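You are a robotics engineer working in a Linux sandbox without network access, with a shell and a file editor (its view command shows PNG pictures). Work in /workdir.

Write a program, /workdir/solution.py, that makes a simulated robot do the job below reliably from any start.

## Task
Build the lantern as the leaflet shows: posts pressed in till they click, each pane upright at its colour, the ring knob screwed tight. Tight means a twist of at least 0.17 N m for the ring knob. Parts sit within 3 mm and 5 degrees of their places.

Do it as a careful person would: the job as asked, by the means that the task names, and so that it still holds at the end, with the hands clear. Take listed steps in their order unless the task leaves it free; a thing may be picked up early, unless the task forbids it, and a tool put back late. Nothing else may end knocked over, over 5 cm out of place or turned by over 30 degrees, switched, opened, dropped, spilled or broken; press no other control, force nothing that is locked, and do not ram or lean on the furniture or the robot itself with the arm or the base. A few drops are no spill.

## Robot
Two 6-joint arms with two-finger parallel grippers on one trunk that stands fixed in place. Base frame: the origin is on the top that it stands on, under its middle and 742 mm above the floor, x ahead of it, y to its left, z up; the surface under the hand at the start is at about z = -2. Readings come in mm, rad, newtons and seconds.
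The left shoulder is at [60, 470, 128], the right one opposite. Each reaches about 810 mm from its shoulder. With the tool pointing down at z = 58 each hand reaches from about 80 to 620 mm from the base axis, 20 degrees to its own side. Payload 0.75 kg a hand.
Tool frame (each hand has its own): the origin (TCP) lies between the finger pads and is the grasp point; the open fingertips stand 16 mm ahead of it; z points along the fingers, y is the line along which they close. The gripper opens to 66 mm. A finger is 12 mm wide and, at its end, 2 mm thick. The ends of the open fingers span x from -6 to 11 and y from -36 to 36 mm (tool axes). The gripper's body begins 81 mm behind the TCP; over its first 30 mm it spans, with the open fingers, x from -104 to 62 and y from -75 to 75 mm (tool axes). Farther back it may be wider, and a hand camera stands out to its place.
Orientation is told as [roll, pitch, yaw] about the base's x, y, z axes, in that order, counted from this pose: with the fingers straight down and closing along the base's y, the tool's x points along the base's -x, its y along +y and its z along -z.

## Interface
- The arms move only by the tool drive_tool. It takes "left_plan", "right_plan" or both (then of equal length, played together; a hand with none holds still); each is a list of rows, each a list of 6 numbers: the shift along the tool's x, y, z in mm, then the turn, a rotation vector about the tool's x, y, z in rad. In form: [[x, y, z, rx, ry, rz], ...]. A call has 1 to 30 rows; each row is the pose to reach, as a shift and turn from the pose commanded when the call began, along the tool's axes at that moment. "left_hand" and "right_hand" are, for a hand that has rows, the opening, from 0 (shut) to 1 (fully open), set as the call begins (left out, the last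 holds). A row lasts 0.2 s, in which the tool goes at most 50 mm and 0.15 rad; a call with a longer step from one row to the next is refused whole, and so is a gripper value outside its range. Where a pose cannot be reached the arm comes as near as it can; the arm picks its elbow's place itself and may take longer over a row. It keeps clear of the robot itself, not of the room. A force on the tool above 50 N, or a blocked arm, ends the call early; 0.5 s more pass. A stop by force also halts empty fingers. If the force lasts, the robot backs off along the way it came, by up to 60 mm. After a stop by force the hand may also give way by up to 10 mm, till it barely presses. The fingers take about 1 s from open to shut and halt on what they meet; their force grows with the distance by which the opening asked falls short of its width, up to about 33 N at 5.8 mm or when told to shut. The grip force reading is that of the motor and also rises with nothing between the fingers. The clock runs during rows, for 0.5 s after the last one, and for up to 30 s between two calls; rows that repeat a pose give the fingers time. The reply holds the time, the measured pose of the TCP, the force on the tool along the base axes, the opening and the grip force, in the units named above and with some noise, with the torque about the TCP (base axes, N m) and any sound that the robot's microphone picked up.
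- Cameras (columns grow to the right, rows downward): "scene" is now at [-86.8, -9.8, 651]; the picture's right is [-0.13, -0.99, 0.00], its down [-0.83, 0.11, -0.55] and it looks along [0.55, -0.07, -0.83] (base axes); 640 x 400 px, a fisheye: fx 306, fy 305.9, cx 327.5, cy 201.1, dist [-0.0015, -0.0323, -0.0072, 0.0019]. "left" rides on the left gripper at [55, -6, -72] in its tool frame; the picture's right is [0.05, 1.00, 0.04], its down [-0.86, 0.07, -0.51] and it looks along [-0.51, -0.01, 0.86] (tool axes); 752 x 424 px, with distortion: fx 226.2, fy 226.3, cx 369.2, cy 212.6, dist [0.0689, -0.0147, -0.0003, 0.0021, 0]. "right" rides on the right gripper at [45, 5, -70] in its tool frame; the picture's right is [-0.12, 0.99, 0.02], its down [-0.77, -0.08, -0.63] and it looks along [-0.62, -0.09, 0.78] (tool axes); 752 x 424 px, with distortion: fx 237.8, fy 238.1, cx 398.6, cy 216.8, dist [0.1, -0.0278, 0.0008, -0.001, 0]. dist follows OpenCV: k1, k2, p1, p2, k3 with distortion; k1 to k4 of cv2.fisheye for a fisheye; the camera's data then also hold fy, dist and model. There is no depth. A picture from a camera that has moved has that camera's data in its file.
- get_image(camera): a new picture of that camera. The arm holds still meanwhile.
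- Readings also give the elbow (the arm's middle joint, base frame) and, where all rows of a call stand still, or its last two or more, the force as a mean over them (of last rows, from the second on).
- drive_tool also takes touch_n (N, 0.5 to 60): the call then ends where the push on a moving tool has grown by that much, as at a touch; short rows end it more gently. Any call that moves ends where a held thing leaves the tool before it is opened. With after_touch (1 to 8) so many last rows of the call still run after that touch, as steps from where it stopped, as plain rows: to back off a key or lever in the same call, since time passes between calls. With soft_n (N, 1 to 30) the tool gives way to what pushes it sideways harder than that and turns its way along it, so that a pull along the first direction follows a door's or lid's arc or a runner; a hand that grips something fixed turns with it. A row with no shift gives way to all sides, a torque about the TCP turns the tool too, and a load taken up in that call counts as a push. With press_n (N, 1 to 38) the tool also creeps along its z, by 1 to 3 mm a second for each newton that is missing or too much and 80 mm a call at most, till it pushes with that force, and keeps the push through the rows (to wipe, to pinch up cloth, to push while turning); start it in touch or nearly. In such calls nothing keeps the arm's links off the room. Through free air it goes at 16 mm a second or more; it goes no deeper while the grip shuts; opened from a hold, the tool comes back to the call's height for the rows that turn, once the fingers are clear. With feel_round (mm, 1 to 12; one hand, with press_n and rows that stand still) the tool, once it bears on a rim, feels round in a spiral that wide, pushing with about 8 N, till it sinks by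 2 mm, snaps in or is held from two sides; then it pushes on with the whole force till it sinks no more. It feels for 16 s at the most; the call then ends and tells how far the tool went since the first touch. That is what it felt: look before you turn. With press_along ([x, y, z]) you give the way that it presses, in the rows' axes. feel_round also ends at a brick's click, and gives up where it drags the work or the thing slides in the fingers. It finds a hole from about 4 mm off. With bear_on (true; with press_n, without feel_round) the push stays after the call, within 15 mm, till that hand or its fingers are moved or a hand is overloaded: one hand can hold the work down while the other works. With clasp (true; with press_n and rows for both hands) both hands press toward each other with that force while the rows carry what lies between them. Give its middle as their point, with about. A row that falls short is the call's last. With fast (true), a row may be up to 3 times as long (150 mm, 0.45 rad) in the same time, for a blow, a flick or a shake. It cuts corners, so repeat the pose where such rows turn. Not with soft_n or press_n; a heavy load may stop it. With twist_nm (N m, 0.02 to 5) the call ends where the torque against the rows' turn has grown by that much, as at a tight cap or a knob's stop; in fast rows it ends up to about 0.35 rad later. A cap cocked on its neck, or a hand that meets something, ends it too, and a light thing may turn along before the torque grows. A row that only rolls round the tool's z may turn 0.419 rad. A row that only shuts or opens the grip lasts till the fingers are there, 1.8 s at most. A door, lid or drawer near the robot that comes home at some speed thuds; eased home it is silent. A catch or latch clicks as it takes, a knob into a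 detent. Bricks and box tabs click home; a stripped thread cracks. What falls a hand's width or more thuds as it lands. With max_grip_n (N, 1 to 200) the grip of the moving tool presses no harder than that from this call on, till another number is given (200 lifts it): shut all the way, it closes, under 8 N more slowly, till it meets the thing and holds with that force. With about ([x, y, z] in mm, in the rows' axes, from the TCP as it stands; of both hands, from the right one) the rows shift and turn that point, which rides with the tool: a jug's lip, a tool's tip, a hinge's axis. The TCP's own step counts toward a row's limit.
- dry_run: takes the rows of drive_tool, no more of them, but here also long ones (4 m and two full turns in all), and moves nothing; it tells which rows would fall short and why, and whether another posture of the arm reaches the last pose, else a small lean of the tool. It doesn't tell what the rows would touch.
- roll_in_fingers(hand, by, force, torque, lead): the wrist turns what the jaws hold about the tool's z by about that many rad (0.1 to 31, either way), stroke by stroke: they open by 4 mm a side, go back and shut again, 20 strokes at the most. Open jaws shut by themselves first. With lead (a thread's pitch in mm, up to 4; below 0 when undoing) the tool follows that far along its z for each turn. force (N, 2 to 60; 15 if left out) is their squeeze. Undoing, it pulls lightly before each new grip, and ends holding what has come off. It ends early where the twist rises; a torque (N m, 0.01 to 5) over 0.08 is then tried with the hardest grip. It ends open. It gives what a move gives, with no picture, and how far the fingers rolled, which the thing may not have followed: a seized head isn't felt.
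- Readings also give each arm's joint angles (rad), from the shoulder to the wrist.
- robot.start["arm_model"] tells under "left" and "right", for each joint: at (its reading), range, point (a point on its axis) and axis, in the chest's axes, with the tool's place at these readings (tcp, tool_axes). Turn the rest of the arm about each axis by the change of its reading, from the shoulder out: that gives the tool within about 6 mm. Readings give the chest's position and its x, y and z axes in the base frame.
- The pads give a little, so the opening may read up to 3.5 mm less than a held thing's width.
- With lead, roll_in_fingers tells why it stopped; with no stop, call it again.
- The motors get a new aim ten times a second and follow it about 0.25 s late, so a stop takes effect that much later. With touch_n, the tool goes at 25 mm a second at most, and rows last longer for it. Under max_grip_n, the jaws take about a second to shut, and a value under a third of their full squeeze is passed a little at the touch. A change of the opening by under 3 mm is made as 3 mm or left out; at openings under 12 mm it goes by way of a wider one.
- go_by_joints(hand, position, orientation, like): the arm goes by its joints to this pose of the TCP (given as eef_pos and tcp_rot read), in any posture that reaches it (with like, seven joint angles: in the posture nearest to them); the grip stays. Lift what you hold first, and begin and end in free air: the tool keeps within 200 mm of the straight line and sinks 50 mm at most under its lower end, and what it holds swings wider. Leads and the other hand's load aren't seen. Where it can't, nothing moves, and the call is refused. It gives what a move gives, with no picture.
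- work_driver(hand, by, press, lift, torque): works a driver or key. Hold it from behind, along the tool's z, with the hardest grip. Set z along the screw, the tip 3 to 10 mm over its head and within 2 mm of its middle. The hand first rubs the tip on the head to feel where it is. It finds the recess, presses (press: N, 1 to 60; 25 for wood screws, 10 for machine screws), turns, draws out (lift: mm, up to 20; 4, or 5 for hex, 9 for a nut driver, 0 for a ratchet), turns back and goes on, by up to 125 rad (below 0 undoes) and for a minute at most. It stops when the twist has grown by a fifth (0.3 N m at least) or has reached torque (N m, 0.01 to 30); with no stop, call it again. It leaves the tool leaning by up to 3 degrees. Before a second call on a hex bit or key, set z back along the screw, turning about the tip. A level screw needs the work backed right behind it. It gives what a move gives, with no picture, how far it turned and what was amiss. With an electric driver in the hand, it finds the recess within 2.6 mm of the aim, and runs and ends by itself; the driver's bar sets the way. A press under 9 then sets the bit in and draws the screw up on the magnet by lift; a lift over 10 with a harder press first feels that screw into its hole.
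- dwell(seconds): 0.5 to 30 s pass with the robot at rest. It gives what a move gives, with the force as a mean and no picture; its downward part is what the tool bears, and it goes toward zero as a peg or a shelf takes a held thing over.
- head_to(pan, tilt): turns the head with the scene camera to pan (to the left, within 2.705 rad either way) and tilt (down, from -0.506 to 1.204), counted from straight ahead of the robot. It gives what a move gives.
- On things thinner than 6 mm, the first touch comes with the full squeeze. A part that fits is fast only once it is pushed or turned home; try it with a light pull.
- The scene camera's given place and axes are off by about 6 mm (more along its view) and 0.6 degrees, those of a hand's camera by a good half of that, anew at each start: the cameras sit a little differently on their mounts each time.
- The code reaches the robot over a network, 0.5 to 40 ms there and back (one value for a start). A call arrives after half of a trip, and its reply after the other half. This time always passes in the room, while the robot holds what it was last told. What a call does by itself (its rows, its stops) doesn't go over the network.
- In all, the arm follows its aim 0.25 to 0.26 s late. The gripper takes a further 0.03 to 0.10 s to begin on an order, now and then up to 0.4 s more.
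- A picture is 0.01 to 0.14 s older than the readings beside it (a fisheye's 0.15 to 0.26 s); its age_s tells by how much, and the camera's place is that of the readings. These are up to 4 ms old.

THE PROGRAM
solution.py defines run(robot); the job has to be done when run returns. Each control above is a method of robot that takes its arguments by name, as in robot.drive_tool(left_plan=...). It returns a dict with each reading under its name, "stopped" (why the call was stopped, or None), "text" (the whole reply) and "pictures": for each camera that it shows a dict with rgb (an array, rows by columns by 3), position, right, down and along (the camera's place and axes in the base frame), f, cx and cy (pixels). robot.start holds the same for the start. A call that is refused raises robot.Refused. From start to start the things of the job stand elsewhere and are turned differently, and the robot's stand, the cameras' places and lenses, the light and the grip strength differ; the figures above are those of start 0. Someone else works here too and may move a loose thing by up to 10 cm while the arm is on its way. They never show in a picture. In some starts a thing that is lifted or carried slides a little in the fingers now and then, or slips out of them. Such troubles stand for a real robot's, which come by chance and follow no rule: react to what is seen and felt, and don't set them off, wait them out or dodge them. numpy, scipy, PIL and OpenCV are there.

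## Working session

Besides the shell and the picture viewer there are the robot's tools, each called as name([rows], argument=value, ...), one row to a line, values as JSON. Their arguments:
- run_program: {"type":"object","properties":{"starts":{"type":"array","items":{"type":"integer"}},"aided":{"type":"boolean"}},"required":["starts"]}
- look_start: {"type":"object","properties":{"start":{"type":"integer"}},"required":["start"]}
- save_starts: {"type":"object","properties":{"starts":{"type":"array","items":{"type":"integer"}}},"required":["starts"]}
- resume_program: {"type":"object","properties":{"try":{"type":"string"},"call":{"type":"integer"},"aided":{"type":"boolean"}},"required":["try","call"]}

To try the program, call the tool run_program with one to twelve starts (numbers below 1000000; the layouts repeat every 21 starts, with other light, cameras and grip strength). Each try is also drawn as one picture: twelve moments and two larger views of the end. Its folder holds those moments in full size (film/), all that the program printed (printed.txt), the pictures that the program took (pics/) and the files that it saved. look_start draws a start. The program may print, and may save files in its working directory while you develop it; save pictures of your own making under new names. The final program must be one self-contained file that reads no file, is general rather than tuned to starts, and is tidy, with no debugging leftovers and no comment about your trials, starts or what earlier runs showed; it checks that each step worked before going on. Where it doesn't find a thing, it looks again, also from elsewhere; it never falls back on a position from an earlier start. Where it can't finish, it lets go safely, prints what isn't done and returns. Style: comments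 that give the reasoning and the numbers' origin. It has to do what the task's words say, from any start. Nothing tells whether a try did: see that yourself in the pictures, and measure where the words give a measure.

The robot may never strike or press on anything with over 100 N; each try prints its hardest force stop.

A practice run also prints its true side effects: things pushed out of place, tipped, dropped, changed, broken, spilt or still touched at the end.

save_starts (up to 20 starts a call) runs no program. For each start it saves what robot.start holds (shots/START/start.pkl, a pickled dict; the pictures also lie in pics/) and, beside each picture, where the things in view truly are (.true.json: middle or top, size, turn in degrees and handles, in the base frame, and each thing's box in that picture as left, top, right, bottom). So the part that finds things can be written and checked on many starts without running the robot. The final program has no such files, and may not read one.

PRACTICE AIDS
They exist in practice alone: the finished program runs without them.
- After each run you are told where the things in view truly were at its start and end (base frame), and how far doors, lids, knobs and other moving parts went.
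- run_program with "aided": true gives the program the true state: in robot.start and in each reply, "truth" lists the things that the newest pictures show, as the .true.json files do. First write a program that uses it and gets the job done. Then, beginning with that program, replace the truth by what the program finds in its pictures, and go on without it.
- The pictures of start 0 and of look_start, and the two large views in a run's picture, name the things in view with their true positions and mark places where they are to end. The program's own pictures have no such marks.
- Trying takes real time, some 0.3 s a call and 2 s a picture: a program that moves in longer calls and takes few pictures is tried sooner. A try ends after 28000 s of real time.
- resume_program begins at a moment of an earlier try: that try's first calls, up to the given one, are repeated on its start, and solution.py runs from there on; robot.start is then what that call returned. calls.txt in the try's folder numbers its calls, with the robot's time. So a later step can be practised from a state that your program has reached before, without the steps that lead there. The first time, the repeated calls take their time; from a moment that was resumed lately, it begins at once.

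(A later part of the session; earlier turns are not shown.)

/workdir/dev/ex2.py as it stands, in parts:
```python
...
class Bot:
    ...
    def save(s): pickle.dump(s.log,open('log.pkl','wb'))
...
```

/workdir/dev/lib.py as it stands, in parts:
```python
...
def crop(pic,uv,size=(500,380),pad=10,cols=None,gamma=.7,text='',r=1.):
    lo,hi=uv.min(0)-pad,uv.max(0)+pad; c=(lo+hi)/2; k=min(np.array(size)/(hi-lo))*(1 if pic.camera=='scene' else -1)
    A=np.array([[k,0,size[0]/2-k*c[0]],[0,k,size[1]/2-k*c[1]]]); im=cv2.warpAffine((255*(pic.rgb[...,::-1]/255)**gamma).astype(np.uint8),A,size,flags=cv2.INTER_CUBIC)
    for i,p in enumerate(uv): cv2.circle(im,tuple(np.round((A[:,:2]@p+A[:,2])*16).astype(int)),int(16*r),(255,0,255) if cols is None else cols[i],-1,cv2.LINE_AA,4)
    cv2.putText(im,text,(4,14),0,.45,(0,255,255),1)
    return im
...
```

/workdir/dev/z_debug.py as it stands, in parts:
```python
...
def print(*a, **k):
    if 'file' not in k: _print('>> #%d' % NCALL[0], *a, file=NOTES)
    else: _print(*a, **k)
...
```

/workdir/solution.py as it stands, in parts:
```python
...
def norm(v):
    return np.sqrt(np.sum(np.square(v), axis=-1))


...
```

View /workdir/runs/035_start152/film.png

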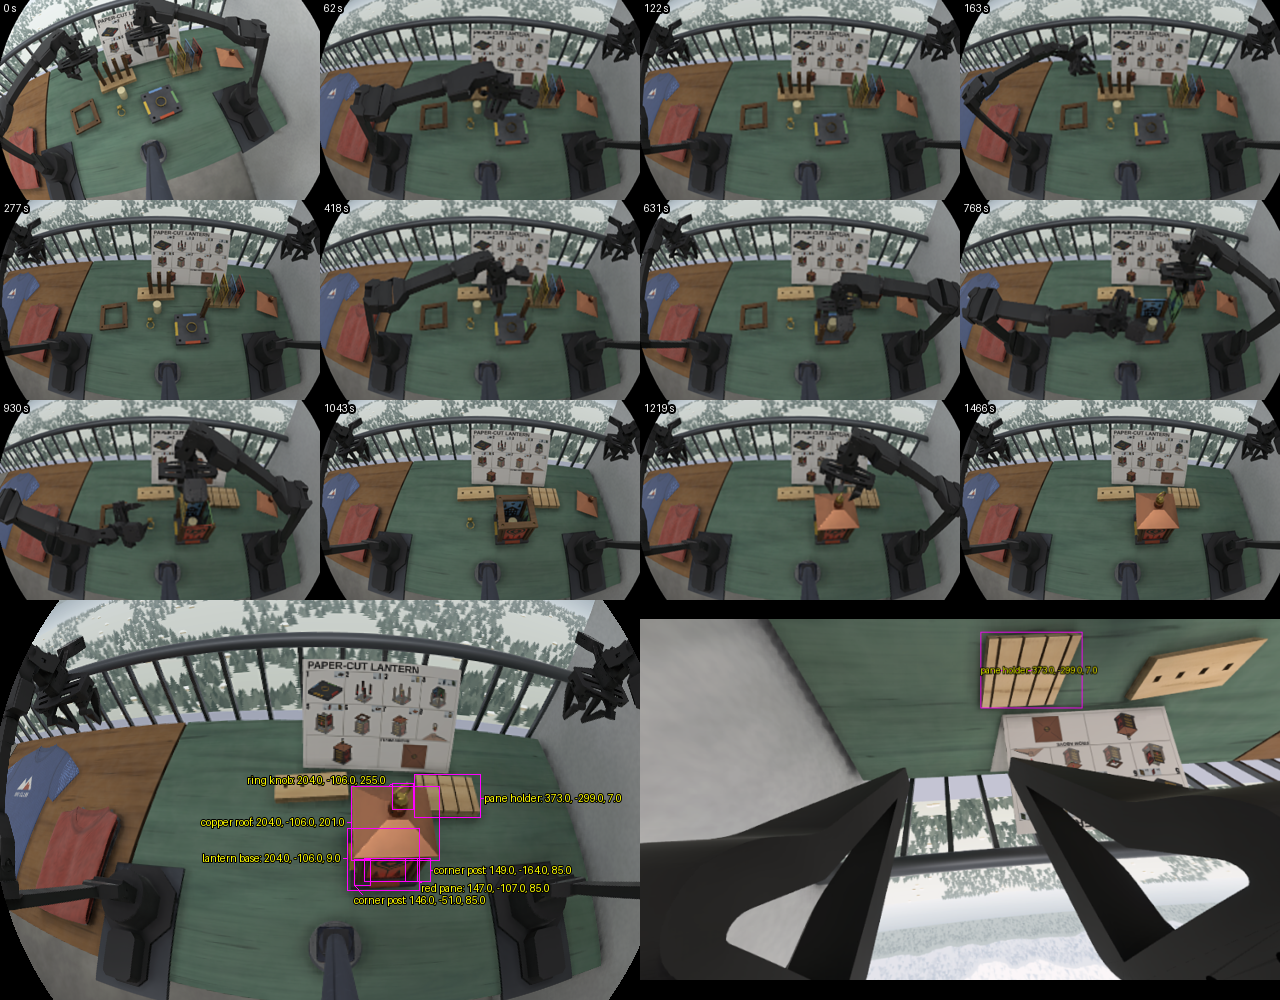

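```bash
cd /workdir && cmp solution.py runs/035_start152/solution.py && echo same-file
cat > /tmp/chk.py <<'E'
import numpy as np
D={
141:dict(b=(236,-86,17,-97),green=(295,-93,96,-97),yellow=(178,-78,96,83),blue=(244,-27,96,-7),f=(236,-85,178,-97),r=(237,-85,217,-8),k=(237,-85,273),p=[(288,-152,95,84),(171,-137,95,81),(302,-34,95,-96),(185,-20,95,-97)]),
142:dict(b=(250,-91,11,81),green=(192,-81,91,-99),red=(260,-33,91,-9),f=(250,-91,172,-100),r=(251,-90,211,-10),k=(251,-90,267),p=[(202,-23,90,81),(318,-42,90,81),(183,-139,90,-100),(299,-158,90,-12)]),
143:dict(b=(241,-51,7,-179),green=(242,-107,83,1),yellow=(240,6,83,1),blue=(297,-50,83,91),red=(184,-52,83,91),f=(241,-51,161,-180),r=(241,-51,198,-90),k=(241,-51,252),p=[(183,5,83,-179),(296,7,83,1),(186,-108,83,1),(298,-106,83,91)]),
144:dict(b=(190,-116,16,173),green=(182,-180,104,-7),yellow=(198,-52,104,-7),blue=(254,-124,104,-97),red=(125,-108,104,83),f=(189,-116,194,172),r=(189,-115,236,-98),k=(189,-115,298),p=[(134,-44,103,173),(262,-60,103,-97),(117,-172,103,-7)]),
145:dict(b=(204,-47,9,-163),green=(220,-100,86,17),yellow=(187,7,86,17),red=(150,-64,86,-73),f=(204,-47,164,16),r=(203,-47,201,-75),k=(203,-47,255),p=[(241,23,85,-163),(133,-10,85,-163),(274,-84,85,107),(166,-117,85,106)]),
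146:dict(b=(207,-43,12,-55),green=(253,-11,86,-55),yellow=(161,-75,86,125),blue=(175,2,86,-145),red=(239,-88,86,35),f=(207,-43,163,125),r=(207,-44,200,-57),k=(207,-44,253),p=[(220,34,86,-54),(129,-30,86,125),(284,-56,86,36),(194,-121,86,-145)]),
147:dict(b=(227,-157,14,150),yellow=(254,-109,89,-30),blue=(275,-184,89,60),red=(179,-129,89,60),f=(227,-157,166,149),r=(227,-157,202,148),k=(227,-157,255),p=[(206,-81,88,150),(303,-136,88,-120),(151,-177,88,59),(247,-233,88,58)]),
148:dict(b=(217,-111,14,-72),green=(275,-91,96,108),yellow=(158,-130,96,-72),blue=(197,-52,96,-162),red=(236,-169,96,18),f=(217,-110,182,-162),r=(217,-110,222,-163),k=(217,-110,281),p=[(178,-188,96,-162),(294,-150,96,109),(139,-71,96,-72),(256,-33,96,109)]),
149:dict(b=(214,-145,13,175),yellow=(219,-85,93,176),blue=(273,-149,93,-94),red=(154,-140,93,-95),f=(214,-145,176,84),r=(214,-145,215,-97),k=(214,-145,272),p=[(268,-209,92,84),(150,-199,92,85),(278,-90,92,174),(159,-81,92,-5)]),
150:dict(b=(190,-164,11,-62),yellow=(136,-192,94,-62),blue=(162,-109,94,-152),f=(190,-163,180,-152),r=(190,-163,221,-153),k=(190,-163,281),p=[(216,-80,93,118),(106,-138,93,118),(274,-189,93,118),(165,-248,93,28)]),
151:dict(b=(189,-85,15,1),green=(188,-23,98,1),blue=(128,-85,98,91),red=(251,-84,98,91),f=(190,-85,184,-180),r=(190,-85,224,90),k=(190,-85,283),p=[(127,-24,98,-179),(250,-23,98,90),(129,-148,98,91),(252,-146,98,1)]),
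152:dict(b=(204,-106,9,-178),yellow=(202,-50,85,2),blue=(260,-104,85,-88),red=(147,-107,85,92),f=(204,-106,164,91),r=(204,-106,201,89),k=(204,-106,255),p=[(262,-161,85,-178),(149,-164,85,91),(258,-48,85,92),(146,-51,85,2)]),
}
side=dict(red=(1,0),green=(0,1),blue=(-1,0),yellow=(0,-1))
for s,d in D.items():
    b=np.array(d['b'],float);a=np.radians(b[3]);R=np.array([[np.cos(a),np.sin(a),0],[-np.sin(a),np.cos(a),0],[0,0,1]])
    loc=lambda v:R@(np.array(v[:3])-b[:3])
    sc=np.mean([np.hypot(*loc(p)[:2]) for p in d['p']])/(60*2**.5)
    ang=lambda v:abs((v[3]-b[3]+45)%90-45)
    E=[np.linalg.norm(loc(p)-sc*np.r_[60*np.sign(loc(p)[:2]),80]) for p in d['p']];A=[ang(p) for p in d['p']]
    for c in side:
        if c in d: E.append(np.linalg.norm(loc(d[c])-sc*np.r_[60*np.array(side[c]),81]));A.append(ang(d[c]))
    for n,z in(('f',164),('r',204),('k',260.5)):
        E.append(np.linalg.norm(loc(d[n])-[0,0,sc*z]))
    A+=[ang(d['f']),ang(d['r'])]
    print(s,'scale %.3f worst %.1f mm %.0f deg'%(sc,max(E),max(A)))
E
python /tmp/chk.py
for d in runs/035_*; do echo -n "${d##*start}: snaps $(grep -ci snap $d/calls.txt) thuds $(grep -ci thud $d/calls.txt) cracks $(grep -ci crack $d/calls.txt); "; done; echo
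grep -n -B4 -A8 "left the tool" runs/035_start152/calls.txt | cut -c1-230
```

```text
same-file
141 scale 0.984 worst 1.6 mm 2 deg
142 scale 0.980 worst 1.6 mm 3 deg
143 scale 0.940 worst 1.2 mm 1 deg
144 scale 1.078 worst 1.8 mm 1 deg
145 scale 0.937 worst 2.1 mm 2 deg
146 scale 0.926 worst 1.4 mm 2 deg
147 scale 0.928 worst 1.3 mm 2 deg
148 scale 1.024 worst 1.5 mm 1 deg
149 scale 0.991 worst 1.2 mm 2 deg
150 scale 1.035 worst 1.6 mm 1 deg
151 scale 1.027 worst 1.3 mm 1 deg
152 scale 0.940 worst 1.2 mm 3 deg
141: snaps 0 thuds 0 cracks 0; 142: snaps 0 thuds 0 cracks 0; 143: snaps 0 thuds 0 cracks 0; 144: snaps 0 thuds 0 cracks 0; 145: snaps 0 thuds 0 cracks 0; 146: snaps 0 thuds 0 cracks 0; 147: snaps 0 thuds 0 cracks 0; 148: snaps 0 thuds 0 cracks 0; 149: snaps 0 thuds 0 cracks 0; 150: snaps 0 thuds 0 cracks 0; 151: snaps 0 thuds 0 cracks 0; 152: snaps 0 thuds 0 cracks 0; 
```

```bash
cd /workdir && python - <<'E'
from PIL import Image, ImageDraw
import glob
W=Image.new('RGB',(4*400,3*330))
for i,d in enumerate(sorted(glob.glob('runs/035_*'))):
    im=Image.open(sorted(glob.glob(d+'/film/*.png'))[-1]).convert('RGB')
    w,h=im.size
    im=im.crop((int(.25*w),int(.08*h),int(.875*w),int(.905*h))).resize((400,330))
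    ImageDraw.Draw(im).text((4,4),d[-3:],fill='yellow')
    W.paste(im,(400*(i%4),330*(i//4)))
W.save('/tmp/ends035.png')
E
```

```text
(no output)
```

View /tmp/ends035.png

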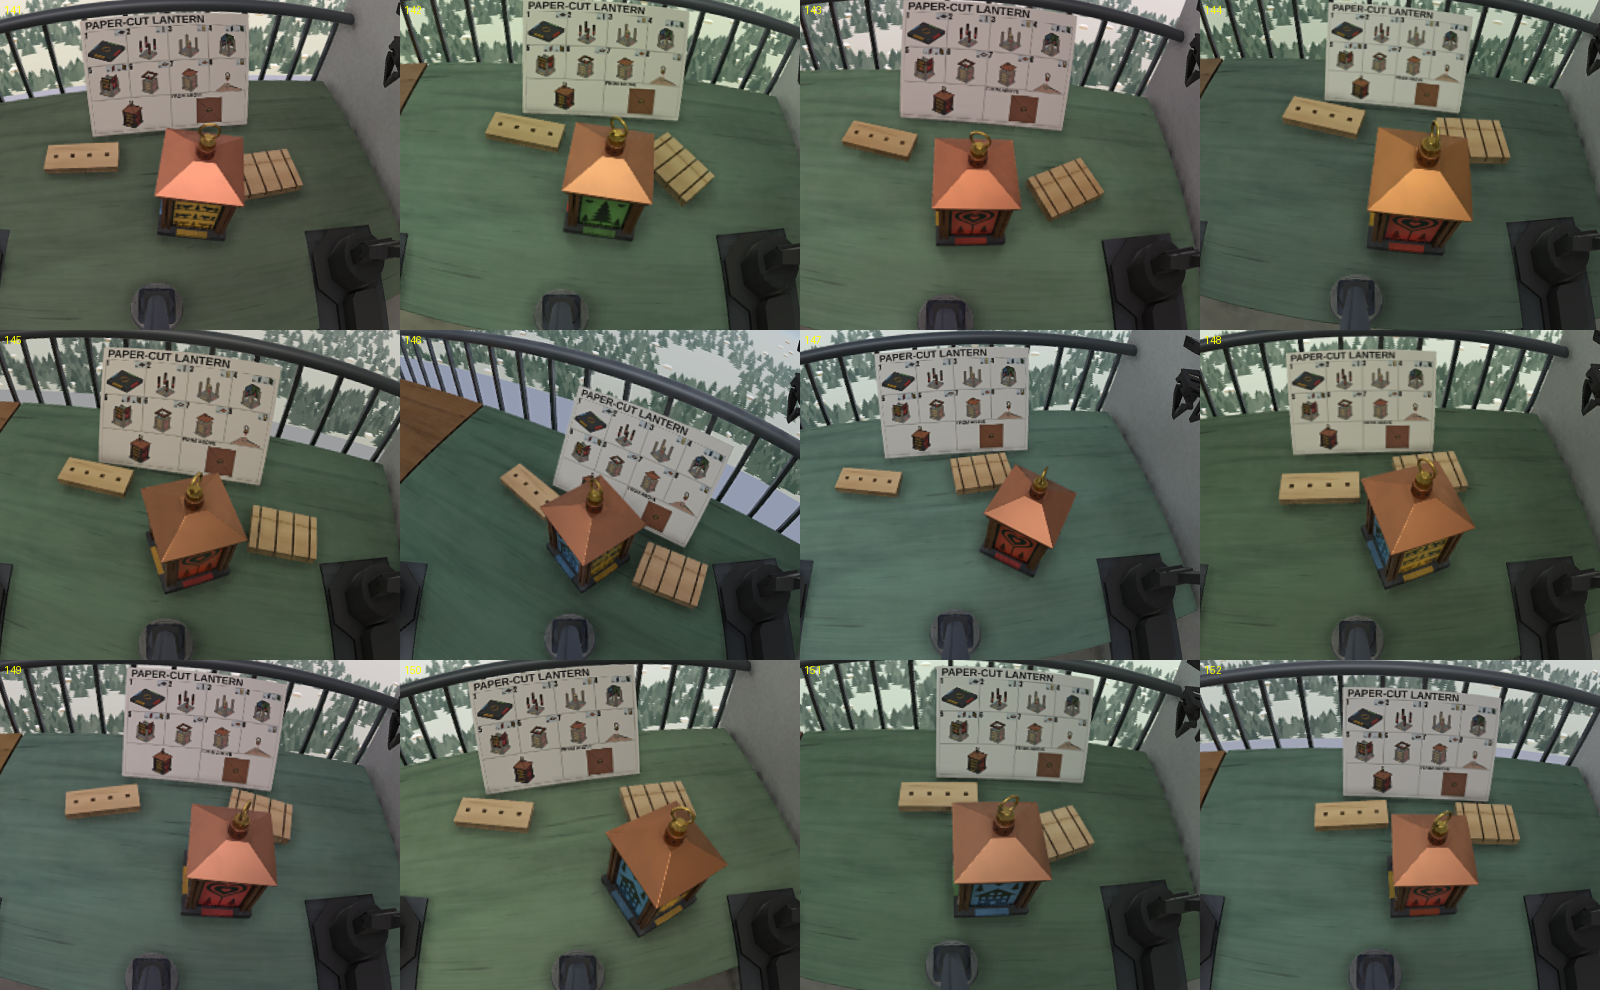

